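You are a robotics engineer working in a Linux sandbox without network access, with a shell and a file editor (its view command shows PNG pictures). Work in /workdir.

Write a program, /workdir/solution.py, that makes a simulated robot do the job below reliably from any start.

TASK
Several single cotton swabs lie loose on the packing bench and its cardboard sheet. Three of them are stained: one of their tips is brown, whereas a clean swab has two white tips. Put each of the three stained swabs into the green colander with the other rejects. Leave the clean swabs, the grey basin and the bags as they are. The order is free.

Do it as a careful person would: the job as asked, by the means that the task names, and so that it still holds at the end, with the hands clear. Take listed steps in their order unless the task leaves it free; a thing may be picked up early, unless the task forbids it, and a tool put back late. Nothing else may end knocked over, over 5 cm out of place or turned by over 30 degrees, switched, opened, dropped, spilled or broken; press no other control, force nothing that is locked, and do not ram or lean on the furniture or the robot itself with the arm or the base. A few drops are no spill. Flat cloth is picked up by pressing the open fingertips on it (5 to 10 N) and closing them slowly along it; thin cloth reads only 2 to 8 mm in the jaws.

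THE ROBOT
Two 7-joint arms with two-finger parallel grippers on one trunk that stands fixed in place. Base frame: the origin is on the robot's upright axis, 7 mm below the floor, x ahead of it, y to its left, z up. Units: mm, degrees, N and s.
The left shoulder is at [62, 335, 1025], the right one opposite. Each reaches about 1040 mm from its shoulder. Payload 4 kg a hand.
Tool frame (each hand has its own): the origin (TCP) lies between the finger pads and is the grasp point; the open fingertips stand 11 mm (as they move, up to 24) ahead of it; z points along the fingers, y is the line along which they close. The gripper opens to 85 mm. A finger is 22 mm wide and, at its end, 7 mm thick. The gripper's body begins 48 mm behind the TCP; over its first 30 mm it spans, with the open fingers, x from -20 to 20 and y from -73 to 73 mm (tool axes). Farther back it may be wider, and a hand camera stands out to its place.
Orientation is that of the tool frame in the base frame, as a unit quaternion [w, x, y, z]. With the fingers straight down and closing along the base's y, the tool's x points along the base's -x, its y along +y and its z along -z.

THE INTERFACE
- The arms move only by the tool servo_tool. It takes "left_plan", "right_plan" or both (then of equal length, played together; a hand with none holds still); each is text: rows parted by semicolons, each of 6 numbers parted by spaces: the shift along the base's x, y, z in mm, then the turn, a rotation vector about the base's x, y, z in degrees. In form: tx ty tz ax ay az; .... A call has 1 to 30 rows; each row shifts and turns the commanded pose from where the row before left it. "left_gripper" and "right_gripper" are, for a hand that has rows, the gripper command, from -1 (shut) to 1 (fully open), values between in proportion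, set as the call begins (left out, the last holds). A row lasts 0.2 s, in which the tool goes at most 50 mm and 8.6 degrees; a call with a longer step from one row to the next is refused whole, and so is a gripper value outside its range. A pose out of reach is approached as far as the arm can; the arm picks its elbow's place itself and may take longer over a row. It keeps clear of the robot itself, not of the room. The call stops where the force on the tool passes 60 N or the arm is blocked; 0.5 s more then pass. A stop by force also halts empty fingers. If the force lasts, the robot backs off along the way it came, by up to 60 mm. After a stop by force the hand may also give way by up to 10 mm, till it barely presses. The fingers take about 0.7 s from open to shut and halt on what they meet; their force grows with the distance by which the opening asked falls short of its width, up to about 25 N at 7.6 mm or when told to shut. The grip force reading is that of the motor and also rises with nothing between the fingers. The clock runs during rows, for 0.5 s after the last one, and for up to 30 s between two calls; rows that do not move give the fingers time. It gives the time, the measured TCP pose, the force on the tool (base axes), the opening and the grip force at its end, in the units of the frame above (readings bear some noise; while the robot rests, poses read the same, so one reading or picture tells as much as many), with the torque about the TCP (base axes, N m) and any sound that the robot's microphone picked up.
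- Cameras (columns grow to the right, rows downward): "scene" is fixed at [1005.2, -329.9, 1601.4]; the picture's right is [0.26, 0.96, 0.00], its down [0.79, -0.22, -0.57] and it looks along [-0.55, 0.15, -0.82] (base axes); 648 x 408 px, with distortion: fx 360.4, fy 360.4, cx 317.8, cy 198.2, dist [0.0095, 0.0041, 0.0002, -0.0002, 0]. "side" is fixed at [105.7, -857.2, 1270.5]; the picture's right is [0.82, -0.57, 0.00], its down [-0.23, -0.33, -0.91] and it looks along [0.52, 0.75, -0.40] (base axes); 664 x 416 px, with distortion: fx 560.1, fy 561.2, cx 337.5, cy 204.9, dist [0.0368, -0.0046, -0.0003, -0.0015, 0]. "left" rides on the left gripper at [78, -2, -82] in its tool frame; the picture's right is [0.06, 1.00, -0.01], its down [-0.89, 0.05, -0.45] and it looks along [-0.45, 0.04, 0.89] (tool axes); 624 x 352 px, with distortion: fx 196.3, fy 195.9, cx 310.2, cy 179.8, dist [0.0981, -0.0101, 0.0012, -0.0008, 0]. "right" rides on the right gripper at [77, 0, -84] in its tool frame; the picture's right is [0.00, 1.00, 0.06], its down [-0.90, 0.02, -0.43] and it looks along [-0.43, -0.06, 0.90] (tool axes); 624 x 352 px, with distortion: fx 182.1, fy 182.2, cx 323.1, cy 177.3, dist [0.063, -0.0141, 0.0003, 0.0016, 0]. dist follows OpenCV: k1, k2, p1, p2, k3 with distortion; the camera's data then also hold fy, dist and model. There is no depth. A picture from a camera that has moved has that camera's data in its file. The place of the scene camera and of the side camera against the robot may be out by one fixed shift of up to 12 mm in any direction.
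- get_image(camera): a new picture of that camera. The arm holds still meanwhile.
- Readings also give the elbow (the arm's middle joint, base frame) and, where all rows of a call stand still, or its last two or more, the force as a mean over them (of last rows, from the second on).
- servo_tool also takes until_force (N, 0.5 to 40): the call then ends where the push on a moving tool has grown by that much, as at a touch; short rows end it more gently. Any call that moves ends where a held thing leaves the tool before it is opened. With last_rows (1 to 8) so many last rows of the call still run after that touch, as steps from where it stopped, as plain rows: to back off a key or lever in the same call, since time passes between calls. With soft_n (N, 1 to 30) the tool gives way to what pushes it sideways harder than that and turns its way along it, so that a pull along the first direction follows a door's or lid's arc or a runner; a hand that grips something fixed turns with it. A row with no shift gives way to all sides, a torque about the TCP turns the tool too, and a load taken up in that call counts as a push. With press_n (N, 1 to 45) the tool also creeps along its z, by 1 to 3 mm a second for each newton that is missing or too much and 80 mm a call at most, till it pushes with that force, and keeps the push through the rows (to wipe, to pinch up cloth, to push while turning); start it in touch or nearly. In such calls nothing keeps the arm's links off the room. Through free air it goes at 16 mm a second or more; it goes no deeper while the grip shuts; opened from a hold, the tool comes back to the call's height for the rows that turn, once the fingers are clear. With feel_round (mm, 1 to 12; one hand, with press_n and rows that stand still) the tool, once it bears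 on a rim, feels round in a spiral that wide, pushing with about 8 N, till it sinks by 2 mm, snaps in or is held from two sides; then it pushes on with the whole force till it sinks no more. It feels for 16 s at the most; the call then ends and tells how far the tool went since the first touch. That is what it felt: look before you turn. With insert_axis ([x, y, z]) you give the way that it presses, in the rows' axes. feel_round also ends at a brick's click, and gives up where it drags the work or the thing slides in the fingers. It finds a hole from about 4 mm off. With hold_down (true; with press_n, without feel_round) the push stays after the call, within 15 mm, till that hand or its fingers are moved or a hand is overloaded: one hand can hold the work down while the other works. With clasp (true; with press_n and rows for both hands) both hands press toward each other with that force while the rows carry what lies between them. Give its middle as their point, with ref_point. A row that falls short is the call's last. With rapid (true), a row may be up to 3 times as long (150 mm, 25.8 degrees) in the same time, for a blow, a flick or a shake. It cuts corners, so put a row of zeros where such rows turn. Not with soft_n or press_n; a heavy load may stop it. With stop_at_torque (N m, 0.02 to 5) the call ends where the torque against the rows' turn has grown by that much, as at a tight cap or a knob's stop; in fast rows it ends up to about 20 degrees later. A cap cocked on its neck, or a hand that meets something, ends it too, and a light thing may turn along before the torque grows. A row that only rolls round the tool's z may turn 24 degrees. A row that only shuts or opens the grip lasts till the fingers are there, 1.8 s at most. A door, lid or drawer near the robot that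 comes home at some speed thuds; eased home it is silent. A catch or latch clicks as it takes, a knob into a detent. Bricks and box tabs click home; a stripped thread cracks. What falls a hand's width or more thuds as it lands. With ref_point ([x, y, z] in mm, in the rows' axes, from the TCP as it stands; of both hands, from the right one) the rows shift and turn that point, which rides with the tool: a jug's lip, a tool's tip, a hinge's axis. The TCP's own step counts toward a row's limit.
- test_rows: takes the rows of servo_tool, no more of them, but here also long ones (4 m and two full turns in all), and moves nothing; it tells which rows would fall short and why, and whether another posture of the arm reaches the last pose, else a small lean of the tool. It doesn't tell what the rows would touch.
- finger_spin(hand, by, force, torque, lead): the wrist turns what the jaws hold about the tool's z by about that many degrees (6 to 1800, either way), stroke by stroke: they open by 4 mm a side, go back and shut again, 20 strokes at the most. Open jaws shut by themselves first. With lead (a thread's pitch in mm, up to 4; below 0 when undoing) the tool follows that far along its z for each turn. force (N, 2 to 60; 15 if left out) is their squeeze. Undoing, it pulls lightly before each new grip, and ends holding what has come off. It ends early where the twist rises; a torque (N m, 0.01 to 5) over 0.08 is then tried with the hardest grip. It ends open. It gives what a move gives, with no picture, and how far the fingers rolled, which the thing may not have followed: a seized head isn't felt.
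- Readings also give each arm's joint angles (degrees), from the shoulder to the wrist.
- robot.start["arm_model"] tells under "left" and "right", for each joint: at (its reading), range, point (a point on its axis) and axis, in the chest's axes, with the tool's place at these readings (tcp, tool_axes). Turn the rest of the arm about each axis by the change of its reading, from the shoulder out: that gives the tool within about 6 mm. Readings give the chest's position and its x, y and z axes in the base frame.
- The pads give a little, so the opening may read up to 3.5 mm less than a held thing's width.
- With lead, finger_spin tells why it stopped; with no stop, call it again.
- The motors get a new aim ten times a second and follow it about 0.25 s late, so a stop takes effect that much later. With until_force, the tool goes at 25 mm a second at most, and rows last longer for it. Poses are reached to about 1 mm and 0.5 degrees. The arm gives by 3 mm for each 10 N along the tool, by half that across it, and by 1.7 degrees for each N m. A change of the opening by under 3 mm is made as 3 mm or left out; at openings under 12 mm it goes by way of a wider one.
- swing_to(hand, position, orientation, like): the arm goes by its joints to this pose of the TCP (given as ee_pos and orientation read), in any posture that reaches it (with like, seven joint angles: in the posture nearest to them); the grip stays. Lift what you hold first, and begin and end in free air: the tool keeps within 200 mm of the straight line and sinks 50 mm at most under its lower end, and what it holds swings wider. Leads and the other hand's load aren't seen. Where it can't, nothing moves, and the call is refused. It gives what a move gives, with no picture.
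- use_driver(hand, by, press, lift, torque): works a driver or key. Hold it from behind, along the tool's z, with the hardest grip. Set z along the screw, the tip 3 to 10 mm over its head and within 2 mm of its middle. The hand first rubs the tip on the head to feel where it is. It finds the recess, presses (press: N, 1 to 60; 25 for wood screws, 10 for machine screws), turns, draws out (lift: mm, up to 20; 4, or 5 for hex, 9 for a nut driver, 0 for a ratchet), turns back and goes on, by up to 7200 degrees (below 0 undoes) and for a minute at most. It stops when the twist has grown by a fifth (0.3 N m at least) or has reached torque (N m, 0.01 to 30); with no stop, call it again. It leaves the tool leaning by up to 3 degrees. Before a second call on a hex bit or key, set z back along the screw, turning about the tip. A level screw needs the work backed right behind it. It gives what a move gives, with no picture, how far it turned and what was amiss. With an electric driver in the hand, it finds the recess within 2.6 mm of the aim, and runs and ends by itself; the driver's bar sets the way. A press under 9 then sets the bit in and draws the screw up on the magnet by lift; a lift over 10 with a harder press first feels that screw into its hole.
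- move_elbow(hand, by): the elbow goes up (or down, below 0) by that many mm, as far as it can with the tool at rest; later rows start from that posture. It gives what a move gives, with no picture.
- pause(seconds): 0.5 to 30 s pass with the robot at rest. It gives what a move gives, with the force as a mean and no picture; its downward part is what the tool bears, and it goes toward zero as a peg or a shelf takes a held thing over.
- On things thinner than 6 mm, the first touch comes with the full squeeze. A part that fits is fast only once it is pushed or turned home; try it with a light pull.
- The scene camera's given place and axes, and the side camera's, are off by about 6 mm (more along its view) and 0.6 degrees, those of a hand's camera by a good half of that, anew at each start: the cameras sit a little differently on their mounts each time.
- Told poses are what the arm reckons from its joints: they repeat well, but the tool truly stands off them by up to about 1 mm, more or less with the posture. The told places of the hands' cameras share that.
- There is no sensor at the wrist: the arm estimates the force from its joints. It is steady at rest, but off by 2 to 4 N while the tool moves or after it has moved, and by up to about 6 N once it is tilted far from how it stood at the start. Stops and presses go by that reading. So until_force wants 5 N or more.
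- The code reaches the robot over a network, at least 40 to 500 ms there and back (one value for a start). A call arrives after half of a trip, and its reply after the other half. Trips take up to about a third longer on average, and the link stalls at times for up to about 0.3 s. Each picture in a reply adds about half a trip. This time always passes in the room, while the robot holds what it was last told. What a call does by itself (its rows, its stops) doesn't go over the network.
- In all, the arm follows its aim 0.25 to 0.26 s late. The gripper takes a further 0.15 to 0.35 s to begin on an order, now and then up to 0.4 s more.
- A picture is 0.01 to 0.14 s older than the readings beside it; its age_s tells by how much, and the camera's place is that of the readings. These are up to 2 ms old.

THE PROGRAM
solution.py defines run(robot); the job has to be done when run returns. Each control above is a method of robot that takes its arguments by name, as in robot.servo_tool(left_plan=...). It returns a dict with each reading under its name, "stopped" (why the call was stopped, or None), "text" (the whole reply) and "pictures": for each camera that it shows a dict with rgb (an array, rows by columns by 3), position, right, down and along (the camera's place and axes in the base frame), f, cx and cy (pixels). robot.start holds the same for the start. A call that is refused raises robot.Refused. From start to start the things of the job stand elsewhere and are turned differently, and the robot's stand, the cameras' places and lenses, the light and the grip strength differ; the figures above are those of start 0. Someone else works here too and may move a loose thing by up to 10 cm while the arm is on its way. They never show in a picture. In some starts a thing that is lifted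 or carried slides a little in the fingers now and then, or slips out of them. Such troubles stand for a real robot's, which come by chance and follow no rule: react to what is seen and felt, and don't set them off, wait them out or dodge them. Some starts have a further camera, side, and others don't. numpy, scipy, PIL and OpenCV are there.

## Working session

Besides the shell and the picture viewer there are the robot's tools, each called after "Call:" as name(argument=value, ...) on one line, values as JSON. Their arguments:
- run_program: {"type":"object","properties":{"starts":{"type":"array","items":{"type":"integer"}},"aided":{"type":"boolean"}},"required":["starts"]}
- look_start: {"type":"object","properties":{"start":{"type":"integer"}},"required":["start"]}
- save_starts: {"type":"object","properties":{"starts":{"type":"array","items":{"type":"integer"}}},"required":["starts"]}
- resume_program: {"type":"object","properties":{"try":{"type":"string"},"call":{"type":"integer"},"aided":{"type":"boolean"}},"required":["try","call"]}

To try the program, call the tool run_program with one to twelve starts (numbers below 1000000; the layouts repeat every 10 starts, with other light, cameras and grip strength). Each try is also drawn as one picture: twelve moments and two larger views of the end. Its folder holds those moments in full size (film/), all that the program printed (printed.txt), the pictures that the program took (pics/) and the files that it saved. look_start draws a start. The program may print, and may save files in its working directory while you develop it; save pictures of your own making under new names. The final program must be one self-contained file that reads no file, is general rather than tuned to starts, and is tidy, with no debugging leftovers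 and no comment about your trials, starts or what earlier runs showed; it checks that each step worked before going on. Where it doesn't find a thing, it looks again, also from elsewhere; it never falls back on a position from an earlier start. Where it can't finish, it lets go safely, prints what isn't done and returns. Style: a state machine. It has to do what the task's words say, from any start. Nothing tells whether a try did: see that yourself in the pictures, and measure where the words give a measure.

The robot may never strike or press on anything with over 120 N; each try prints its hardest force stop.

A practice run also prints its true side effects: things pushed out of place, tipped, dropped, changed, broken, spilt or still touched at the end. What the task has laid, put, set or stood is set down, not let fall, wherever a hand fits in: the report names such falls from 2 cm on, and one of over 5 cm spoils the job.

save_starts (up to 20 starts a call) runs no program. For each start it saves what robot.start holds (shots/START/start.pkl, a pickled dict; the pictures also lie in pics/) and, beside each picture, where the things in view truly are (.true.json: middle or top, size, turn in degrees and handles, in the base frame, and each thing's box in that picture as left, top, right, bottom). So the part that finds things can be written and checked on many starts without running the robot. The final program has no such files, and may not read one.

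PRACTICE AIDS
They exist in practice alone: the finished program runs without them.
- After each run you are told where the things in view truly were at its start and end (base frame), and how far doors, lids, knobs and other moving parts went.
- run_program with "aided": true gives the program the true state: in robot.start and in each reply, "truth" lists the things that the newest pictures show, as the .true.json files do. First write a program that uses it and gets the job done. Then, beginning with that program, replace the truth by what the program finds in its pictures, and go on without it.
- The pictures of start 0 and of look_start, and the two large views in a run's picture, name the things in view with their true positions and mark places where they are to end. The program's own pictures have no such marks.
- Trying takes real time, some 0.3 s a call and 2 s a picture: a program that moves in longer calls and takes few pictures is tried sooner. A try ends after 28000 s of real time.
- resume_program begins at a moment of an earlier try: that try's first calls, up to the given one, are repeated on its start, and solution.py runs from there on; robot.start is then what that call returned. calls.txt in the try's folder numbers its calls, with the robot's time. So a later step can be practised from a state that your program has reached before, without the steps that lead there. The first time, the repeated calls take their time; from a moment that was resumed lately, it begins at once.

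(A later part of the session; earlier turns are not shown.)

```bash
cd /workdir && wc -l src/*.py && cat src/a_head.py src/b_vision.py
```

```text
   61 src/a_head.py
  194 src/b_vision.py
  230 src/c_room.py
  181 src/d_arm.py
  114 src/e_plan.py
  303 src/f_job.py
 1083 total
"""Put the three stained cotton swabs into the green colander.

The right hand's camera maps the bench and sorts the loose swabs by their tips.
Each stained one is checked from close by, pinched off the bench at the height
found by touch, carried low round the basin and laid on the heap of rejects.
Lengths are in mm and angles in degrees, in the base frame.
"""
from dataclasses import dataclass, field, replace
from itertools import combinations, product

import cv2
import numpy as np
from scipy import ndimage
from scipy.spatial.transform import Rotation

STAINED_COUNT = 3
SWAB_HALF = 37.0        # half the length of a swab
SWAB_TIP = 30.5         # from its middle to the middle of a cotton tip
SWAB_RADIUS = 2.5       # of a tip: the stick lies this high over the bench
COLANDER_RADIUS = 76.0  # nominal; both are scaled to what the pictures show
COLANDER_HEIGHT = 58.0
BASIN_RADIUS = 105.0
BASIN_HEIGHT = 72.0     # with the swabs heaped in it
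POST_RADIUS = 24.0      # the bench dogs, with a margin
POST_HEIGHT = 102.0

FINGERTIP = 24.0        # the nearly shut fingertips stand this far ahead of the TCP
FINGER_HALF = 11.0      # half the width of a finger
FINGER_THICK = 7.5
UP = np.array([0.0, 0.0, 1.0])


def heading(yaw):
    """The level unit vector at this angle from the base's x."""
    return np.array([np.cos(np.radians(yaw)), np.sin(np.radians(yaw)), 0.0])


def bearing(vector):
    return float(np.degrees(np.arctan2(vector[1], vector[0])))


def wrap(angle, period=360.0):
    return (angle + period / 2) % period - period / 2


def apart(a, b):
    """Level distance between points."""
    return np.linalg.norm(np.asarray(a)[..., :2] - np.asarray(b)[..., :2], axis=-1)


def at_height(point, z):
    return np.array([point[0], point[1], z], float)


def level_grid(middle, half, step):
    """A square of points round the middle, at its height; rows run along x."""
    span = np.arange(-half, half + step / 2, step)
    x, y = np.meshgrid(span, span, indexing="ij")
    return middle + np.stack([x, y, np.zeros_like(x)], -1)


# ---------------------------------------------------------------- pictures

class View:
    """A picture whose log colours can be read at points of the room."""

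    def __init__(self, picture):
        self.eye = np.asarray(picture["position"], float)
        self.axes = np.array([picture[k] for k in ("right", "down", "along")], float)
        self.focal = np.array([picture["f"], picture.get("fy", picture["f"])])
        self.centre = np.array([picture["cx"], picture["cy"]])
        self.distortion = picture.get("dist", np.zeros(5))
        self.colour = np.log(np.asarray(picture["rgb"], np.float32) + 8)
        self.clear = np.ones(self.colour.shape[:2], np.uint8)

    def pixels(self, points):
        local = (points - self.eye) @ self.axes.T
        depth = np.maximum(local[..., 2], 1.0)
        x, y = local[..., 0] / depth, local[..., 1] / depth
        k1, k2, p1, p2, k3 = self.distortion
        r2 = np.minimum(x * x + y * y, 4.5)
        radial = 1 + r2 * (k1 + r2 * (k2 + r2 * k3))
        bent = np.stack([x * radial + 2 * p1 * x * y + p2 * (r2 + 2 * x * x),
                         y * radial + 2 * p2 * x * y + p1 * (r2 + 2 * y * y)], -1)
        pixels = bent * self.focal + self.centre
        pixels[(r2 >= 4.5) | (depth <= 1.0)] = -100.0
        return pixels.astype(np.float32)

    def read(self, points, image=None, mode=cv2.INTER_CUBIC, border=cv2.BORDER_REPLICATE):
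        """The values of an image (the colours, if left out) where the points show."""
        image = self.colour if image is None else image
        where = self.pixels(points).reshape(len(points), -1, 2)
        values = cv2.remap(image, where, None, mode, borderMode=border)
        return values.reshape(points.shape[:-1] + image.shape[2:])

    def marked(self, points, mask):
        """Which points show on the mask, with no finger in front of them."""
        mask = mask.astype(np.uint8) & self.clear
        return self.read(points, mask, cv2.INTER_NEAREST, cv2.BORDER_CONSTANT) > 0

    def sees(self, points):
        return self.marked(points, self.clear)

    def hide(self, corners):
        """Mark what lies behind a convex body as unseen."""
        pixels = self.pixels(np.vstack([np.linspace(a, b, 8) for a, b in combinations(corners, 2)]))
        outline = cv2.convexHull(pixels[pixels[:, 1] > -100]).round().astype(np.int32)
        cv2.fillConvexPoly(self.clear, outline, 0)

    def tint(self, weights):
        """A blend of the log colours, less the cast of the whole picture."""
        blend = cv2.GaussianBlur(self.colour, (0, 0), 0.8) @ np.float32(weights)
        return blend - np.percentile(blend[self.clear > 0], 30)

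    def footprint(self, z, step, spread=1.5):
        """A grid over the part of a level plane that the picture shows well."""
        foot, half = at_height(self.eye, z), spread * (self.eye[2] - z)
        coarse = level_grid(foot, half, 10.0)
        shown = coarse[self.sees(coarse) & (apart(coarse, foot) < half)]
        low, high = shown.min(0) - 10, shown.max(0) + 10
        x, y = np.mgrid[low[0]:high[0]:step, low[1]:high[1]:step]
        return np.stack([x, y, np.full_like(x, z)], -1)


def along_sight(eye, point, z):
    """Where the line of sight through the point meets the height z."""
    return eye + (point - eye) * (z - eye[2]) / (point[2] - eye[2])


def crossing(sights):
    """The point nearest to lines of sight (eye, point), and by how much it misses them."""
    ways = [(point - eye) / np.linalg.norm(point - eye) for eye, point in sights]
    across = [np.eye(3) - np.outer(way, way) for way in ways]
    pull = sum(a @ eye for a, (eye, _) in zip(across, sights))
    point = np.linalg.lstsq(sum(across), pull, rcond=None)[0]
    return point, max(np.linalg.norm(a @ (point - eye)) for a, (eye, _) in zip(across, sights))


# ---------------------------------------------------------------- swabs

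@dataclass(eq=False)
class Swab:
    middle: np.ndarray
    yaw: float          # toward its whiter tip
    eye: np.ndarray     # where it was seen from
    fit: float          # how well it matches the shape of a swab
    stained: bool
    plain: bool         # the brown tip stands out, and nothing lies against the swab
    info: dict = None  #DEV

    def line(self, count=15):
        return self.middle + np.linspace(-SWAB_HALF, SWAB_HALF, count)[:, None] * heading(self.yaw)

    def matches(self, other, slack=7.0):
        """Whether both are sightings of one swab that has not moved."""
        shift = other.middle - self.middle
        return (abs(shift @ heading(self.yaw + 90)) < slack and abs(shift @ heading(self.yaw)) < 30
                and abs(wrap(other.yaw - self.yaw, 180)) < 15)


def strip(view, middle, yaw, half_length, half_width):
    """Colours on a 1 mm grid laid along a line; rows run along it."""
    s, t = np.mgrid[-half_length:half_length + 1, -half_width:half_width + 1]
    return view.read(middle + s[..., None] * heading(yaw) + t[..., None] * heading(yaw + 90))


def standing_out(colours):
    """How far each line of a strip differs from both its flanks; a mere step gives zero."""
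    smooth = cv2.blur(colours, (3, 3))
    left, line, right = smooth[:, 1:-13], smooth[:, 7:-7], smooth[:, 13:-1]
    return line - np.clip(line, np.minimum(left, right), np.maximum(left, right))


def woodiness(contrast):
    """A wooden stick is redder than its ground, and yellower than a grey one."""
    return contrast[..., 0] + 0.6 * np.maximum(-contrast[..., 2], 0)


def align_swab(view, middle, yaw, turns, slide):
    """The best match near a guess of a stick with a white tip: (fit, middle, yaw)."""
    def mean(signal, first, last):
        total = np.cumsum(signal, 0)
        rows = np.arange(2 * slide + 1) + 50
        return (total[rows + last] - total[rows + first - 1]) / (last - first + 1)

    best = (-np.inf, middle, yaw)
    for turn in turns:
        seen = standing_out(strip(view, middle, yaw + turn, slide + 50, 11))
        for way, contrast in ((yaw + turn, seen), (yaw + turn + 180, seen[::-1, ::-1])):
            wood, white = woodiness(contrast), contrast.min(-1)
            body = np.minimum(np.abs(contrast).max(-1), 0.25)
            stick = np.min([mean(wood, s, s + 10) for s in (-21, -10, 0, 11)], 0)
            fit = (2 * stick + mean(wood, -22, 22) + mean(white, 25, 36) - mean(body, 38, 46)
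                   + mean(body, -36, -25) - mean(body, -46, -38))
            i, j = np.unravel_index(fit.argmax(), fit.shape)
            if fit[i, j] > best[0]:
                place = middle + (i - slide) * heading(way) + (j - 4) * heading(way + 90)
                best = (float(fit[i, j]), place, wrap(way))
    return best


def measure_swab(view, middle, yaw, slide=24):
    """The swab that lies about here, if the picture shows the whole of one."""
    fit, middle, yaw = align_swab(view, middle, yaw, (-8, -4, 0, 4, 8), slide)
    if fit < 0.15:
        return None
    fit, middle, yaw = align_swab(view, middle, yaw, (-2, -1, 0, 1, 2), 3)
    if not view.sees(middle + np.outer([-38, -27, 27, 38], heading(yaw))).all():
        return None
    colours = strip(view, middle, yaw, 52, 11)
    contrast = standing_out(colours)[:, 4]
    s = np.arange(-52, 53)
    on_stick, on_white, on_other = abs(s) <= 20, abs(s - SWAB_TIP) <= 3.5, abs(s + SWAB_TIP) <= 3.5
    stick, white, other = (colours[on, 10:13].mean((0, 1)) for on in (on_stick, on_white, on_other))
    wood = np.percentile(woodiness(contrast[on_stick]), 15)
    shine = contrast[on_white].min(-1).mean()
    overrun = max(np.median(woodiness(contrast[s * end >= 42])) for end in (-1, 1))
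    dull = min(colours[abs(s + middle) <= 2, 10:13, 0].mean() for middle in range(26, 33))
    tan = (stick - white) @ [1, 0, -1]
    flanks = [colours[10:-10, side, 1] for side in (slice(0, 6), slice(17, 23))]
    clutter = [np.median(np.abs(f - ndimage.median_filter(f, (15, 5))).max(1)) for f in flanks]
    info = dict(wood=wood, shine=shine, over=overrun, tan=tan, c0=min(clutter), c1=max(clutter), dB=white[2] - other[2], dR=stick[0] - dull, yel=(other - white) @ [1, 0, -1], rg=(other - white) @ [1, -1, 0], out=-contrast[on_other, 2].mean())  #DEV
    if wood < 0.035 or shine < 0.025 or tan < 0.05 or overrun > 0.8 * wood or min(clutter) > 0.09:
        return None
    brown = other - white
    stained = (brown[2] < -0.3 and dull < stick[0] - 0.1
               and 0.05 < brown[0] - brown[2] < 1.0 and brown[0] > brown[1])
    plain = stained and contrast[on_other, 2].mean() < -0.08 and max(clutter) < 0.07
    return Swab(middle, yaw, view.eye, fit, bool(stained), bool(plain), info)


def find_swabs(view, z, allowed):
    """The single swabs that a picture shows on a top at height z, where allowed(points) holds."""
    grid = view.footprint(z + SWAB_RADIUS, 1.5)
    wood = view.read(grid, view.colour @ np.float32([1, 0, -0.4]))
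    x, y = np.mgrid[-16:17, -16:17] * 1.5
    yaws, answers = np.arange(0, 180, 10), []
    for yaw in yaws:
        c, s, _ = heading(yaw)
        along, across = x * c + y * s, (y * c - x * s) / 2.0
        kernel = (1 - across ** 2) * np.exp(-across ** 2 / 2 - (along / 19) ** 6)
        kernel = (kernel - kernel.mean()) / kernel[kernel > 0].sum()
        answers.append(cv2.filter2D(wood, -1, kernel))
    ridge, turned = np.max(answers, 0), np.argmax(answers, 0)
    ridge *= view.sees(grid) & allowed(grid)
    peaks = np.argwhere((ridge > 0.025) & (ridge == ndimage.maximum_filter(ridge, 7)))
    peaks = sorted(map(tuple, peaks), key=lambda peak: -ridge[peak])[:90]
    found = filter(None, (measure_swab(view, grid[peak], yaws[turned[peak]]) for peak in peaks))
    swabs = []
    for swab in sorted(found, key=lambda swab: -swab.fit):
        if allowed(swab.middle) and not any(known.matches(swab, 3.5) for known in swabs):
            swabs.append(swab)
    return swabs
```

```bash
cd /workdir && cat src/c_room.py src/d_arm.py
```

```text
# ---------------------------------------------------------------- the bench and what stands on it

@dataclass
class Drum:
    """An upright round thing."""
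    top: np.ndarray     # the middle of its top
    radius: float

    def gap(self, points):
        return np.hypot(np.maximum(apart(points, self.top) - self.radius, 0),
                        np.maximum(points[..., 2] - self.top[2], 0))


@dataclass
class Edge:
    """A level line with the bench on its left."""
    point: np.ndarray
    yaw: float

    def inside(self, points):
        return (points - self.point) @ heading(self.yaw + 90)


@dataclass
class Room:
    bench: float        # height of the top, as the hand's camera sees it
    colander: Drum
    basin: Drum = None
    wall: Edge = None   # begins at its point and runs on along the bench
    posts: list = field(default_factory=list)
    edges: list = field(default_factory=list)

    def bowls(self):
        return [bowl for bowl in (self.colander, self.basin) if bowl]

    def open_bench(self, points):
        """Where a loose swab can lie."""
        tests = [apart(points, bowl.top) > bowl.radius - 8 for bowl in self.bowls()]
        return np.all(tests + [edge.inside(points) > -10 for edge in self.edges], 0)

    def things_gap(self, points):
        return min(drum.gap(points).min() for drum in self.bowls() + self.posts)

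    def wall_gap(self, points):
        if self.wall is None:
            return np.inf
        before = (self.wall.point - points) @ heading(self.wall.yaw)
        return np.hypot(np.maximum(before, 0), np.maximum(self.wall.inside(points), 0)).min()


def mosaic(views, points, images):
    """The mean of the images over the views that see each point, and how many views do."""
    seen = np.array([view.sees(points) for view in views])
    values = np.array([view.read(points, image, cv2.INTER_LINEAR) for view, image in zip(views, images)])
    return ((values * seen).sum(0) / np.maximum(seen.sum(0), 1)).astype(np.float32), seen.sum(0)


def peak_of(scores):
    return np.unravel_index(scores.argmax(), scores.shape)


def find_rim(view, z):
    """The colander's rim, as it appears on the level plane at height z."""
    green = (view.tint([-0.5, 1, -0.5]) > 0.24) & (view.colour[..., 1] > view.colour[..., 0] + 0.05)
    coarse = view.footprint(z, 4.0, spread=1.8)
    amount = cv2.blur(view.marked(coarse, green).astype(np.float32), (39, 39), borderType=cv2.BORDER_CONSTANT)
    grid = level_grid(coarse[peak_of(amount)], 150, 1.0)
    votes = (2 * view.marked(grid, green) - view.sees(grid)).astype(np.float32)
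    distance = np.hypot(*np.mgrid[-100:101, -100:101])
    best, rim = 0.45, None
    for radius in np.arange(0.82, 1.2, 0.01) * COLANDER_RADIUS:
        offset = (radius - distance) / 2.5
        kernel = offset * np.exp(-offset ** 2 / 2)
        scores = cv2.filter2D(votes, -1, kernel / np.abs(kernel).sum(), borderType=cv2.BORDER_CONSTANT)
        if scores.max() > best:
            best, rim = scores.max(), Drum(grid[peak_of(scores)], radius)
    if rim: rim.score = best  #DEV
    return rim


def rough_bench_height(view):
    """The bench's height from how large the colander looks in a view from high up."""
    rim = find_rim(view, view.eye[2] - 330)
    return rim and view.eye[2] - 330 * COLANDER_RADIUS / rim.radius - COLANDER_HEIGHT


def find_colander(views, bench):
    """The colander, from the view that looks most steeply into it."""
    rims = [(view.eye, rim) for view in views if (rim := find_rim(view, bench + COLANDER_HEIGHT))]
    if not rims:
        return None
    eye, rim = min(rims, key=lambda sighting: apart(sighting[0], sighting[1].top))
    return Drum(along_sight(eye, rim.top, bench + COLANDER_HEIGHT * rim.radius / COLANDER_RADIUS), rim.radius)


def find_edges(views, middle):
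    """The two wooden edges that meet at the bench's corner before the robot, the right one first."""
    step, half = 3.0, 900
    warmth, count = mosaic(views, level_grid(middle, half, step), [view.tint([1, 0, -1]) for view in views])
    warmth[count == 0] = np.nan
    span = np.arange(-half, half + 1, step)

    def best_line(yaws):
        lines = []
        for yaw in yaws:
            turn = cv2.getRotationMatrix2D((half / step, half / step), -float(yaw), 1.0)
            turned = cv2.warpAffine(warmth, turn, warmth.shape, borderValue=np.nan)
            rise = np.clip(np.nan_to_num(turned[:, 3:] - turned[:, :-3]), -0.3, 0.3)
            length = np.where(span[:-3] < 0, rise.sum(0) * step / 0.3, 0)
            lines.append((length.max(), yaw, span[length.argmax()] + 1.5 * step))
        length, yaw, offset = max(lines)
        print('edge', length, yaw, offset)  #DEV
        return Edge(middle + offset * heading(yaw + 90), yaw) if length > 150 else None

    right = best_line(np.arange(-75, -15, 0.5))
    left = right and best_line(right.yaw - 90 + np.arange(-2, 2.1, 0.5))
    return [edge for edge in (right, left) if edge]


def find_wall(views, edge):
    """The wall behind the bench's edge, by the upright corner where it begins."""
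    places = np.arange(300, 1100, 3.0)
    feet = edge.point + places[:, None] * heading(edge.yaw)
    best, start = 0.04, places[0]   # with no corner seen, keep off the whole edge
    for outward in range(-6, 19, 4):
        lines = feet[:, None] - outward * heading(edge.yaw + 90) + np.arange(15, 150, 5)[:, None] * UP
        steps = []
        for view in views:
            side = np.cross(lines - view.eye, UP)
            side *= 5 / np.linalg.norm(side, axis=-1, keepdims=True)
            seen = view.sees(lines + side) & view.sees(lines - side)
            step = np.clip((view.read(lines + side) - view.read(lines - side)).mean(-1), -0.2, 0.2)
            steps.append((step * seen).sum(1) / np.maximum(seen.sum(1), 8))
        strength = np.abs(np.sum(steps, 0))
        if strength.max() > best:
            best, start = strength.max(), places[strength.argmax()]
    print('wall', best, start)  #DEV
    return Edge(edge.point + start * heading(edge.yaw), edge.yaw)


def find_basin(views, room):
    """The basin, as the one wide round patch that is full of sticks and tips."""
    step = 4.0
    grid = level_grid(at_height(room.colander.top, room.bench + 0.75 * BASIN_HEIGHT), 500, step)
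    busy = []
    for view in views:
        blue = view.colour[..., 2]
        detail = np.abs(cv2.GaussianBlur(blue, (0, 0), 0.8) - cv2.GaussianBlur(blue, (0, 0), 2.5))
        busy.append(np.minimum(cv2.GaussianBlur(detail, (0, 0), 2) / 0.08, 1))
    filled = mosaic(views, grid, busy)[0] * room.open_bench(grid)
    disc = np.hypot(*np.mgrid[-26:27, -26:27]) * step <= BASIN_RADIUS - 5
    scores = cv2.filter2D(filled, -1, disc / disc.sum(), borderType=cv2.BORDER_CONSTANT)
    print('basin', scores.max())  #DEV
    if scores.max() < 0.4:
        return None
    return Drum(at_height(grid[peak_of(scores)], room.bench + BASIN_HEIGHT), BASIN_RADIUS)


def find_posts(views, room):
    """The orange bench dogs: upright lines that are orange in every view."""
    oranges = []
    for view in views:
        red, green, blue = np.moveaxis(view.colour, -1, 0)
        oranges.append(((view.tint([1, 0, -1]) > 0.95) & (red > green + 0.4) & (red > blue)).astype(np.float32))
    grid = level_grid(at_height(room.colander.top, room.bench), 700, 5.0)
    layers = [mosaic(views, grid + height * UP, oranges) for height in (15, 35, 55)]
    solid = np.all([(share > 0.7) & (count >= 2) for share, count in layers], 0) & room.open_bench(grid)
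    labels, number = ndimage.label(solid)
    patches = [grid[labels == label] for label in range(1, number + 1)]
    return [Drum(cells.mean(0) + POST_HEIGHT * UP, POST_RADIUS) for cells in patches if 8 <= len(cells) <= 150]


def map_room(views, bench):
    """The bench at this height with the things on it, or None without the colander."""
    colander = find_colander(views, bench)
    if colander is None:
        return None
    room = Room(bench, colander)
    room.edges = find_edges(views, at_height(colander.top, bench))
    room.wall = find_wall(views, room.edges[0]) if room.edges else None
    room.basin = find_basin(views, room)
    room.posts = find_posts(views, room)
    return room


def loose_swabs(view, room):
    """The swabs that a picture shows on the open bench, not those in the bowls."""
    def allowed(points):
        beside = [apart(along_sight(view.eye, bowl.top, room.bench), points)
                  > (bowl.radius - 8) * (view.eye[2] - room.bench) / (view.eye[2] - bowl.top[2])
                  for bowl in room.bowls()]
        return room.open_bench(points) & np.all(beside, 0)

    return find_swabs(view, room.bench, allowed)


def bench_height(sightings, guess):
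    """The bench's height from swabs that were seen from two places."""
    heights = []
    for a, b in combinations(sightings, 2):
        if apart(a.eye, b.eye) > 120 and a.matches(b, 20):
            point, miss = crossing([(a.eye, a.middle), (b.eye, b.middle)])
            if miss < 3:
                heights.append(point[2] - SWAB_RADIUS)
    return float(np.median(heights)) if len(heights) >= 3 else guess


def stained_ones(sightings):
    """One sighting of each swab that mostly looks stained, the surest first."""
    groups = []
    for swab in sorted(sightings, key=lambda swab: (not swab.plain, not swab.stained, -swab.fit)):
        group = next((group for group in groups if group[0].matches(swab)), None)
        if group is None:
            groups.append([swab])
        else:
            group.append(swab)
    return [group[0] for group in groups if group[0].plain or np.mean([s.stained for s in group]) > 0.3]


def ground_marks(view, swab):
    """Points near a swab where a finger would land on something: other swabs, edges, steps."""
    grid = level_grid(swab.middle, 50, 1.0)
    smooth = cv2.GaussianBlur(view.read(grid), (0, 0), 1.2)
    slope = np.hypot(*np.gradient(smooth, axis=(0, 1))).max(-1)
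    shift = grid - swab.middle
    itself = (abs(shift @ heading(swab.yaw + 90)) < 7) & (abs(shift @ heading(swab.yaw)) < SWAB_HALF + 6)
    seen = ndimage.binary_erosion(view.sees(grid), iterations=5, border_value=1)
    return grid[(slope > 0.04) & seen & ~itself]


# ---------------------------------------------------------------- the arm

WRIST = 310.0           # from the TCP back to the wrist's middle
STRETCH = (290.0, 724.0)  # how near to and far from the shoulder the wrist may be
HAND_BOXES = [          # tool frame: x from, x to, half width along y, z from, z to
    (-11, 11, 19, -20, 24),     # fingers
    (-19, 19, 46, -50, -20),    # their links
    (-20, 20, 69, -100, -50),   # knuckles
    (-58, 44, 40, -140, -80),   # body
    (44, 107, 25, -118, -78),   # camera
    (44, 107, 47, -165, -140),  # wrist sensor
    (-47, 47, 47, -340, -140),  # wrist
]


def box_points(x0, x1, y0, y1, z0, z1, step):
    spans = [np.linspace(a, b, int(np.ceil(abs(b - a) / step)) + 1) for a, b in ((x0, x1), (y0, y1), (z0, z1))]
    return np.array(list(product(*spans)))


HAND_POINTS = np.vstack([box_points(x0, x1, -y, y, z0, z1, 25) for x0, x1, y, z0, z1 in HAND_BOXES])


@dataclass(frozen=True, eq=False)
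class Pose:
    """A pose of the hand in which the fingers close along a level line."""
    tip: np.ndarray     # where a stick is pinched, at the height of the fingers' lowest edge
    yaw: float          # toward the camera's side
    pitch: float        # how far the hand leans back from the camera's side

    def axes(self):
        ahead, lean = heading(self.yaw), np.radians(self.pitch)
        return np.column_stack([np.cos(lean) * ahead + np.sin(lean) * UP, heading(self.yaw - 90),
                                np.sin(lean) * ahead - np.cos(lean) * UP])

    def tcp(self):
        slope = np.tan(np.radians(max(self.pitch, 1.0)))
        lead = (min(2 * FINGER_HALF, SWAB_RADIUS / slope) - SWAB_RADIUS * slope) / 2
        return self.tip - lead * heading(self.yaw) - self.axes() @ [-FINGER_HALF, 0, FINGERTIP]

    def wrist(self):
        return self.tcp() - WRIST * self.axes()[:, 2]

    def body(self):
        return self.tcp() + HAND_POINTS @ self.axes().T

    def shifted(self, shift):
        return replace(self, tip=self.tip + shift)

    def at(self, z):
        return replace(self, tip=at_height(self.tip, z))

    def toward(self, other, step, turn=7.0):
        """Poses from here (left out) to the other, at most so far apart."""
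        way = max(np.linalg.norm(other.tip - self.tip), np.linalg.norm(other.tcp() - self.tcp()))
        yaw, pitch = other.yaw - self.yaw, other.pitch - self.pitch
        count = int(np.ceil(max(way / step, np.hypot(yaw, pitch) / turn, 1)))
        return [Pose(self.tip + k * (other.tip - self.tip), self.yaw + k * yaw, self.pitch + k * pitch)
                for k in np.arange(1, count + 1) / count]


def plan_text(rows):
    return "; ".join(" ".join(f"{value:.3f}" for value in row) for row in rows)


class Arm:
    """One arm with its gripper and camera; keeps track of the commanded pose."""

    def __init__(self, robot, side):
        self.robot, self.side, self.reply = robot, side, robot.start
        chest = np.array(robot.start["chest axes"]).T
        self.shoulder = robot.start["chest position"] + chest @ robot.start["arm_model"][side]["point"][1]
        self.position, self.rotation = self.measured()
        self.camera_error = 0.0     # along the tool's y

    def reading(self, name):
        return self.reply[f"{self.side}_{name}"]

    def measured(self):
        w, x, y, z = self.reading("orientation")
        return np.array(self.reading("ee_pos"), float), Rotation.from_quat([x, y, z, w])

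    def pose(self):
        axes = self.rotation.as_matrix()
        pose = Pose(np.zeros(3), wrap(bearing(axes[:, 1]) + 90), np.degrees(np.arcsin(axes[2, 0])))
        return pose.shifted(self.position - pose.tcp())

    def stretch(self, pose):
        return np.linalg.norm(pose.wrist() - self.shoulder)

    def twist(self, pose):
        """About how far the last joint is from the middle of its range."""
        return abs(pose.yaw - bearing(pose.wrist() - self.shoulder))

    def note(self, reply):
        """Take in a reply; true if the hand is where it was sent."""
        self.reply = reply
        position, rotation = self.measured()
        arrived = (not reply["stopped"] and np.linalg.norm(position - self.position) < 6
                   and np.degrees((rotation * self.rotation.inv()).magnitude()) < 2.5)
        print('   ', reply['time'], self.side, arrived, position, (position - self.position).round(1), self.reading('width'), self.reading('ft_force'), [round(a) for a in self.reading('joint angles')], (reply['stopped'] or '')[:75], reply.get('sound', ''))  #DEV
        if not arrived:
            self.position, self.rotation = position, rotation
        return arrived

    def play(self, rows, opening=None, **options):
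        if opening is not None:
            options[f"{self.side}_gripper"] = opening / 42.5 - 1
        reply = self.robot.servo_tool(**{f"{self.side}_plan": plan_text(rows)}, **options)
        for row in rows:
            self.position = self.position + row[:3]
            self.rotation = Rotation.from_rotvec(row[3:], degrees=True) * self.rotation
        return self.note(reply)

    def follow(self, path, step=40.0, **options):
        """Go through the poses, so many mm a row; false if stopped or short of the end."""
        rows, last, position, rotation = [], self.pose(), self.position, self.rotation
        for goal in path:
            for pose in last.toward(goal, step):
                turned = Rotation.from_matrix(pose.axes())
                rows.append(np.r_[pose.tcp() - position, (turned * rotation.inv()).as_rotvec(degrees=True)])
                position, rotation = pose.tcp(), turned
            last = goal
        rows = [part for row in rows for part in self.within_limits(row)]
        return all(self.play(rows[first:first + 30], **options) for first in range(0, len(rows), 30))

    @staticmethod
    def within_limits(row):
        count = int(np.ceil(max(np.linalg.norm(row[:3]) / 48, np.linalg.norm(row[3:]) / 8.3, 1)))
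        return [row / count] * count

    def feel_down(self, z, force=7.0):
        """Sink slowly, no lower than z; true if something was touched."""
        self.follow([self.pose().at(z)], step=2.0, until_force=force)
        return "force" in (self.reply["stopped"] or "")

    def grip(self, opening, press=0.0):
        """Set the fingers' opening, aiming so many mm lower meanwhile."""
        self.play([np.r_[-press * UP, 0, 0, 0]] + [np.zeros(6)] * 4, opening)

    def swing(self, pose, like):
        """Go to the pose by the joints, in the posture nearest to the given angles."""
        rotation = Rotation.from_matrix(pose.axes())
        x, y, z, w = map(float, rotation.as_quat())
        reply = self.robot.swing_to(hand=self.side, position=pose.tcp().tolist(),
                                    orientation=[w, x, y, z], like=like)
        self.position, self.rotation = pose.tcp(), rotation
        return self.note(reply)

    def shift_and_turn(self, position, turn):
        return self.play(self.within_limits(np.r_[position - self.position, turn * UP]))

    def look(self):
        """A view from the hand's camera, with the gripper masked out."""
        view = View(self.robot.get_image(camera=self.side)["pictures"][self.side])
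        position, rotation = self.measured()
        print('    LOOK', position.tolist(), self.reading('orientation'), self.reading('width'))  #DEV
        view.eye = view.eye - self.camera_error * view.axes[0]
        inner = self.reading("width") / 2 - 1
        finger = [(13, inner, 26), (13, inner + 11, 26), (13, inner, -16), (13, inner + 15, -16)]
        links = [(16, inner, -12), (16, inner + 16, -12), (20, inner + 38, -28), (20, 72, -66), (20, inner, -66)]
        for part, side in product((finger, links), (-1, 1)):
            view.hide(position + rotation.apply([(face * x, side * y, z) for x, y, z in part for face in (-1, 1)]))
        return view

    def centre_camera(self, views):
        """Find the camera's sideways error from where the shut fingers show in the views, and correct them."""
        position, rotation = self.measured()
        lightest = np.max([view.colour.mean(-1) for view in views], 0)
        y, z = np.meshgrid(np.arange(-30, 30.1, 0.5), np.arange(-8, 15))
        face = np.stack([np.full_like(y, 7), y, z], -1)
        light = views[-1].read(position + face @ rotation.as_matrix().T, lightest)
        dark = light < (np.percentile(light, 10) + np.percentile(light, 80)) / 2
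        middles = [(y[0, row].min() + y[0, row].max()) / 2 for row in dark if row.any()]
        print('camera error', np.round(middles, 1))  #DEV
        if middles and abs(np.median(middles)) < 9:
            self.camera_error = np.median(middles)
            for view in views:
                view.eye = view.eye - self.camera_error * view.axes[0]
```

```bash
cd /workdir && cat src/e_plan.py src/f_job.py
```

```text
# ---------------------------------------------------------------- planning

CLEARANCE = 15.0        # kept between the travelling hand and the room
HUB = np.array([480.0, -200.0, 0.0])    # the hand can turn any way over this point


@dataclass
class Grasp:
    pose: Pose
    opening: float
    choice: tuple       # skew, pitch and shift along the swab


def eased(arm, room, pose, clearance=CLEARANCE):
    """The pose, raised over the things and drawn in till it is in reach and off the wall."""
    for _ in range(80):
        body = pose.body()
        if room.things_gap(body) < clearance:
            pose = pose.shifted(6 * UP)
        elif apart(HUB, pose.tip) > 10 and (room.wall_gap(body) < clearance or arm.stretch(pose) > STRETCH[1] + 4):
            pose = pose.shifted(6 * heading(bearing(HUB - pose.tip)))
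        else:
            break
    return pose


def route(arm, room, poses):
    """A path from the hand's pose by way of the poses that keeps off the room."""
    path, last = [], arm.pose()
    for pose in poses:
        path += last.toward(pose, 30.0)
        last = pose
    between = [eased(arm, room, pose) for pose in path[:-1]]
    return between + path[-1:]


def crowding(room, pose):
    """The cost of standing near the room's things; endless if the hand could touch them."""
    body = pose.body()
    gap = min(room.things_gap(body), room.wall_gap(body) - 5)
    return np.inf if gap < 5 else max(0.0, 30 - gap)


def plan_grasp(arm, room, swab, marks=(), failed=()):
    """The best way to pinch the swab's stick, or None.

    Both fingertips have to rest on the bench, so the hand only leans along the stick. Where
    that doesn't reach, the jaws are set askew: they turn the light swab as they shut.
    """
    best, grasp = np.inf, None
    outward = bearing(swab.middle - arm.shoulder)
    for skew, end, pitch in product((0, -15, 15, -30, 30, -45, 45, -60, 60), (0, 180), range(2, 48, 5)):
        yaw = outward + wrap(swab.yaw + end + skew - outward)
        for shift in (0, -7, 7, -13, 13):
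            pose = Pose(at_height(swab.middle + shift * heading(swab.yaw), room.bench), yaw, pitch)
            cost = (0.8 * abs(skew) + 0.3 * abs(pitch - 22) + 0.4 * abs(shift) + 0.05 * abs(yaw - outward)
                    + sum(12 * (s == skew) + 8 * (abs(p - pitch) < 10) + 8 * (a == shift) for s, p, a in failed))
            if cost >= best or arm.twist(pose) > 130 or not STRETCH[0] < arm.stretch(pose) < STRETCH[1]:
                continue
            cost += crowding(room, pose) + 0.15 * max(0.0, arm.stretch(pose) - STRETCH[1] + 25)
            span = 2 * min(FINGER_HALF, 2 + 3 / np.tan(np.radians(pitch))) * np.tan(np.radians(abs(skew)))
            for opening, aside, extra in ((20, 0, 0), (14, 0, 3), (14, -2.5, 6), (14, 2.5, 6)):
                placed = pose.shifted(aside * heading(yaw + 90))
                total = cost + extra + 4 * max(0.0, 5 - finger_room(placed, opening + span, marks))
                if total < best:
                    best, grasp = total, Grasp(placed, opening + span, (skew, pitch, shift))
    return grasp


def finger_room(pose, opening, marks):
    """How far the nearest mark lies outside the patch that the fingers sweep."""
    if len(marks) == 0:
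        return np.inf
    along = abs((marks - pose.tip) @ heading(pose.yaw)) - FINGER_HALF
    across = abs((marks - pose.tip) @ heading(pose.yaw + 90)) - opening / 2 - FINGER_THICK
    return np.maximum(along, across).min()


def plan_release(arm, room, pitch, aside):
    """A pose over the colander's middle that keeps the held swab level, at the rim's height."""
    top = room.colander.top
    outward = bearing(top - arm.shoulder)

    def cost(pose):
        return (0.1 * abs(pose.yaw - outward) + min(crowding(room, pose.shifted(30 * UP)), 100)
                + max(0.0, STRETCH[0] + 15 - arm.stretch(pose)))

    yaws = outward - np.arange(0, 100, 10)
    return min((Pose(top + aside * heading(yaw + 90), yaw, pitch) for yaw in yaws), key=cost)


def carry_poses(room, start, end):
    """Poses that lead low over the bench and round the basin, so that a lost swab can be taken again."""
    spots = [pose.tip for pose in start.toward(end, 25.0)]
    if room.basin:
        centre = room.basin.top
        first = bearing(start.tip - centre)
        sweep = wrap(bearing(end.tip - centre) - first)
        turns = [abs(wrap(bearing(spot - centre) - first)) for spot in spots]
        radii = np.maximum(apart(spots, centre), room.basin.radius + 55)
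        spots, last = [], 0.0
        for turn, radius in zip(turns, radii):
            parts = np.linspace(last, turn, int(abs(turn - last) // 11) + 2)[1:]
            spots += [centre + radius * heading(first + np.sign(sweep) * part) for part in parts]
            last = turn
    poses = []
    for number, spot in enumerate(spots, 1):
        share = min(1.0, 1.5 * number / len(spots))
        from_bowls = min(apart(spot, bowl.top) - bowl.radius for bowl in room.bowls())
        z = np.interp(from_bowls, [70, 150], [end.tip[2], start.tip[2]])
        poses.append(Pose(at_height(spot, z), start.yaw + share * (end.yaw - start.yaw), end.pitch))
    return [start.at(poses[0].tip[2])] + poses + [end]


# ---------------------------------------------------------------- the job

LOOK_PITCH = 26.0       # the hand's camera then looks straight down
OVERVIEW = Pose(np.array([450.0, -170.0, 975.0]), 25.0, LOOK_PITCH)
OVERVIEW_POSTURE = [23, 3, 0, 120, 0, 31, 0]
# Places to look from, as distance and bearing from the shoulder; together they cover the arm's reach.
SURVEY = [(440, 48), (640, 36), (690, 14), (670, -4), (480, 4), (370, 24)]
SEARCH = [(420, 58), (570, 52), (720, 38), (770, 20), (770, 2), (640, -6), (620, 14), (580, 32), (470, 12), (400, 34)]
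MAX_ROUNDS = 10         # of looking the bench over
MAX_INSPECTIONS = 40
MAX_MISSES = 6          # on one swab


class Job:
    """The state machine: each state is a method that returns the next one."""

    def __init__(self, robot):
        self.robot = robot
        self.arm = Arm(robot, "right")
        self.room = None
        self.empty_width = 0.0
        self.height_error = None    # bench as felt less bench as seen
        self.queue = []             # swabs that look stained
        self.dismissed = []         # swabs that a close look cleared, or that can't be taken
        self.misses = []            # (swab, choice) of grasps that failed
        self.target = self.grasp = self.release_pose = None
        self.doubted = False
        self.delivered = self.rounds = self.searches = self.inspections = 0
        self.left_over = 0

    def run(self):
        state = self.prepare
        while state:
            print('STATE', state.__name__)  #DEV
            try:
                state = state()
            except self.robot.Refused as refusal:
                print(f"A call was refused: {refusal}")
                state = {self.put_back: self.finish, self.finish: self.report}.get(state, self.put_back)

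    # ---- helpers

    def holding(self):
        return 0.7 < self.arm.reading("width") - self.empty_width < 7

    def bench(self):
        """The bench's height for the fingertips."""
        return self.room.bench + (self.height_error or 0.0)

    def travel(self, goal, **options):
        """Take the empty hand to a pose in free air, over everything on the bench."""
        arm, room = self.arm, self.room
        for height in (100, 160):
            start = arm.pose()
            by_way_of = [start.at(max(start.tip[2], room.bench + height)),
                         goal.at(max(goal.tip[2], room.bench + height))]
            near = apart(start.tip, goal.tip) < 80 and height == 100
            if arm.follow(route(arm, room, [goal] if near else by_way_of + [goal]), **options):
                return True
        return False

    def rise(self, height, **options):
        pose = self.arm.pose()
        return self.arm.follow([pose.at(max(pose.tip[2], self.bench() + height))], step=12.0, **options)

    def look_round(self, places, height, turn=0.0):
        views = []
        for distance, yaw in places:
            tip = at_height(self.arm.shoulder + distance * heading(yaw), self.room.bench + height)
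            self.travel(eased(self.arm, self.room, Pose(tip, yaw + turn, LOOK_PITCH), 30), opening=0)
            views.append(self.arm.look())
        return views

    def list_stained(self, sightings):
        found = stained_ones(sightings)
        for s in sightings: print('  seen', s.middle.round(), round(s.yaw), s.stained, s.plain, ' '.join(f'{k} {x:.2f}' for k, x in s.info.items()))  #DEV
        self.left_over = sum(swab.plain for swab in found)
        found = [swab for swab in found if not any(other.matches(swab) for other in self.dismissed)]
        plain = [swab for swab in found if swab.plain]
        self.queue = plain if plain or self.delivered >= STAINED_COUNT else found

    def missed(self):
        self.misses.append((self.target, self.grasp.choice))
        self.arm.grip(self.grasp.opening)
        self.rise(40)
        return self.inspect

    # ---- states

    def prepare(self):
        """Put the left hand out of the way and turn the right one's camera to the bench."""
        left = Arm(self.robot, "left")
        aside = at_height(left.shoulder + 380 * heading(20), max(left.position[2], 1060))
        if not left.shift_and_turn(aside, 20 - bearing(left.position - left.shoulder)):
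            left.shift_and_turn(aside, 0)
        try:
            arrived = self.arm.swing(OVERVIEW, OVERVIEW_POSTURE)
        except self.robot.Refused:
            print('swing refused')  #DEV
            arrived = False
        if not arrived:
            self.arm.shift_and_turn(OVERVIEW.tcp(), -self.arm.reading("joint angles")[6])
            if not self.arm.follow([OVERVIEW]):
                return self.report
        self.arm.play([np.zeros(6)] * 8, opening=0)
        self.empty_width = min(self.arm.reading("width"), 1.0)
        return self.find_bench

    def find_bench(self):
        """Find the colander from high up, and by it about how high the bench is."""
        for shift in ((0, 0, 0), (-30, 180, 0), (150, 100, 0), (150, -100, 0)):
            self.arm.follow([OVERVIEW.shifted(shift)])
            view = self.arm.look()
            bench = rough_bench_height(view)
            colander = bench and find_colander([view], bench)
            if colander:
                self.room = Room(bench, colander)
                return self.measure_room
        print("The green colander was not found.")
        return self.report

    def measure_room(self):
        """Map the bench, its things and its swabs."""
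        views = self.look_round(SURVEY, 160)
        self.arm.centre_camera(views)
        rough = map_room(views, self.room.bench) or self.room
        sightings = [swab for view in views for swab in loose_swabs(view, rough)]
        self.room = map_room(views, bench_height(sightings, rough.bench)) or rough
        print('ROOM', rough.bench, self.room)  #DEV
        for swab in sightings:
            swab.middle = along_sight(swab.eye, swab.middle, self.room.bench + SWAB_RADIUS)
        self.list_stained(sightings)
        return self.choose if self.queue else self.search

    def survey(self):
        """Look the whole bench over for stained swabs that are still there."""
        self.rounds += 1
        views = self.look_round(SURVEY, 150)
        self.list_stained([swab for view in views for swab in loose_swabs(view, self.room)])
        if self.rounds >= MAX_ROUNDS or self.inspections >= MAX_INSPECTIONS:
            return self.finish
        if self.queue:
            return self.choose
        return self.finish if self.delivered >= STAINED_COUNT else self.search

    def search(self):
        """A swab is missing: look again from other places, lower down."""
        if self.searches >= 2:
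            return self.finish
        self.searches += 1
        self.dismissed = []
        views = self.look_round(SEARCH, 110, turn=25 * (self.searches - 1))
        self.list_stained([swab for view in views for swab in loose_swabs(view, self.room)])
        return self.choose if self.queue else self.search

    def choose(self):
        if not self.queue or self.inspections >= MAX_INSPECTIONS:
            return self.survey
        self.target = min(self.queue, key=lambda swab: apart(swab.middle, self.room.colander.top))
        self.queue.remove(self.target)
        self.doubted = False
        return self.inspect

    def inspect(self):
        """Look at the target from close by: is it there, is it stained, and how can it be taken?"""
        arm, room, expected = self.arm, self.room, self.target
        self.inspections += 1
        if self.inspections > MAX_INSPECTIONS:
            return self.survey
        grasp = plan_grasp(arm, room, expected)
        over = grasp.pose if grasp else Pose(expected.middle, bearing(expected.middle - arm.shoulder), LOOK_PITCH)
        hover = over.at(room.bench + 60).shifted(-(25 + 1.4 * over.pitch) * heading(over.yaw))
        self.travel(eased(arm, room, hover), opening=20)
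        view = arm.look()
        swabs = loose_swabs(view, room)
        for s in swabs: print('  near', s.middle.round(1), round(s.yaw), s.stained, s.plain, ' '.join(f'{k} {x:.2f}' for k, x in s.info.items()))  #DEV
        stained = [swab for swab in swabs if swab.plain or swab.stained and swab.matches(expected, 12)]
        if not stained:
            if any(swab.matches(expected) for swab in swabs) or not expected.plain:
                self.dismissed.append(expected)
            return self.choose
        self.target = min(stained, key=lambda swab: apart(swab.middle, expected.middle))
        self.queue = [swab for swab in self.queue if not swab.matches(self.target, 10)]
        if not self.target.matches(expected, 12):
            self.doubted = False
            return self.inspect
        failed = [choice for swab, choice in self.misses if apart(swab.middle, self.target.middle) < 25]
        self.grasp = plan_grasp(arm, room, self.target, ground_marks(view, self.target), failed[1:])
        print('  grasp', self.grasp, self.grasp and finger_room(self.grasp.pose, self.grasp.opening, ground_marks(view, self.target)))  #DEV
        if self.grasp is None or len(failed) >= MAX_MISSES:
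            self.dismissed.append(self.target)
            return self.choose
        return self.straddle

    def straddle(self):
        """Set the open fingers on the bench either side of the stick, and see that it still lies there."""
        arm, pose, swab = self.arm, self.grasp.pose, self.target
        above = pose.at(self.bench() + 40)
        if not (self.travel(above, opening=self.grasp.opening) and arm.follow([pose.at(self.bench() + 14)], 14.0)
                and arm.feel_down(self.bench() - 14)):
            return self.missed()
        view = arm.look()
        found = measure_swab(view, swab.middle, swab.yaw, slide=10)
        print('  between', found and ((found.middle - swab.middle).round(1), found.stained, found.info), 'touch', arm.pose().tip[2] - self.room.bench)  #DEV
        if not (found and found.matches(swab, 4.5)) and not self.doubted:
            self.doubted = True
            self.rise(40)
            return self.inspect
        return self.pinch

    def pinch(self):
        """Shut the fingers while they bear lightly on the bench, lift, and feel for the stick."""
        arm = self.arm
        felt = arm.pose().tip[2] - self.room.bench
        arm.grip(0, press=1.5)
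        if not self.holding() or arm.reading("width") - self.empty_width > 3.6:
            return self.missed()
        self.height_error = felt if self.height_error is None else min(self.height_error, felt)
        self.rise(30)
        return self.carry if self.holding() else self.missed()

    def carry(self):
        """Bring the swab over the colander."""
        arm, room = self.arm, self.room
        aside = (0, -9, 9)[self.delivered % 3]
        self.release_pose = plan_release(arm, room, self.grasp.pose.pitch, aside).shifted(self.height_error * UP)
        for _ in range(3):
            poses = carry_poses(room, arm.pose(), self.release_pose.shifted(25 * UP))
            arrived = arm.follow(route(arm, room, poses), step=35.0)
            if not self.holding():
                return self.lost
            if arrived:
                return self.aim
        return self.put_back

    def aim(self):
        """See that the colander stands under the hand; follow it if it has been moved."""
        arm, room = self.arm, self.room
        known, over = room.colander, arm.pose()
        for back, up in ((0, 0), (70, 50), (90, 150)):
            if up:
                arm.follow([over.shifted(up * UP - back * heading(over.yaw))], step=25.0)
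            if not self.holding():
                return self.lost
            rim = find_rim(arm.look(), known.top[2])
            print('  rim', rim, rim and rim.score)  #DEV
            if rim:
                room.colander = Drum(rim.top, known.radius)
                return self.lay if apart(rim.top, known.top) < 8 and not up else self.carry
        print("The green colander was not found again.")
        return self.put_back

    def lay(self):
        """Lower the swab to just over the heap, let go, and see that the fingers come up empty."""
        arm = self.arm
        if arm.feel_down(self.release_pose.tip[2] - 2, force=6.0):
            arm.follow([arm.pose().shifted(2 * UP)])
        if not self.holding():
            return self.lost
        rim = find_rim(arm.look(), self.room.colander.top[2])
        print('  rim', rim, rim and rim.score)  #DEV
        if rim and apart(rim.top, arm.pose().tip) > 25:
            arm.follow([self.release_pose.shifted(25 * UP)], step=12.0)
            return self.aim
        arm.grip(14)
        self.delivered += 1
        self.rise(110)
        return self.choose

    def lost(self):
        """The swab has left the fingers: look where it went."""
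        pose = self.arm.pose()
        if apart(pose.tip, self.room.colander.top) < self.room.colander.radius - SWAB_HALF:
            self.delivered += 1
        self.arm.grip(14)
        self.rise(110)
        return self.survey

    def put_back(self):
        """The job can't go on: set a held swab down where it was taken."""
        if self.grasp and self.holding():
            self.travel(self.grasp.pose.at(self.bench() + 40))
            self.arm.feel_down(self.bench() - 5)
            self.arm.grip(self.grasp.opening)
        return self.finish

    def finish(self):
        if self.room:
            self.rise(40)
            self.travel(OVERVIEW)
        return self.report

    def report(self):
        missing = max(STAINED_COUNT - self.delivered, self.left_over)
        if missing > 0:
            print(f"Not done: {missing} stained swab(s) could not be put into the colander.")
        else:
            print("Done: the stained swabs are in the colander, and none is left on the bench.")


def run(robot):
    np.set_printoptions(precision=1, suppress=True, legacy='1.25', linewidth=200)  #DEV
    Job(robot).run()
```

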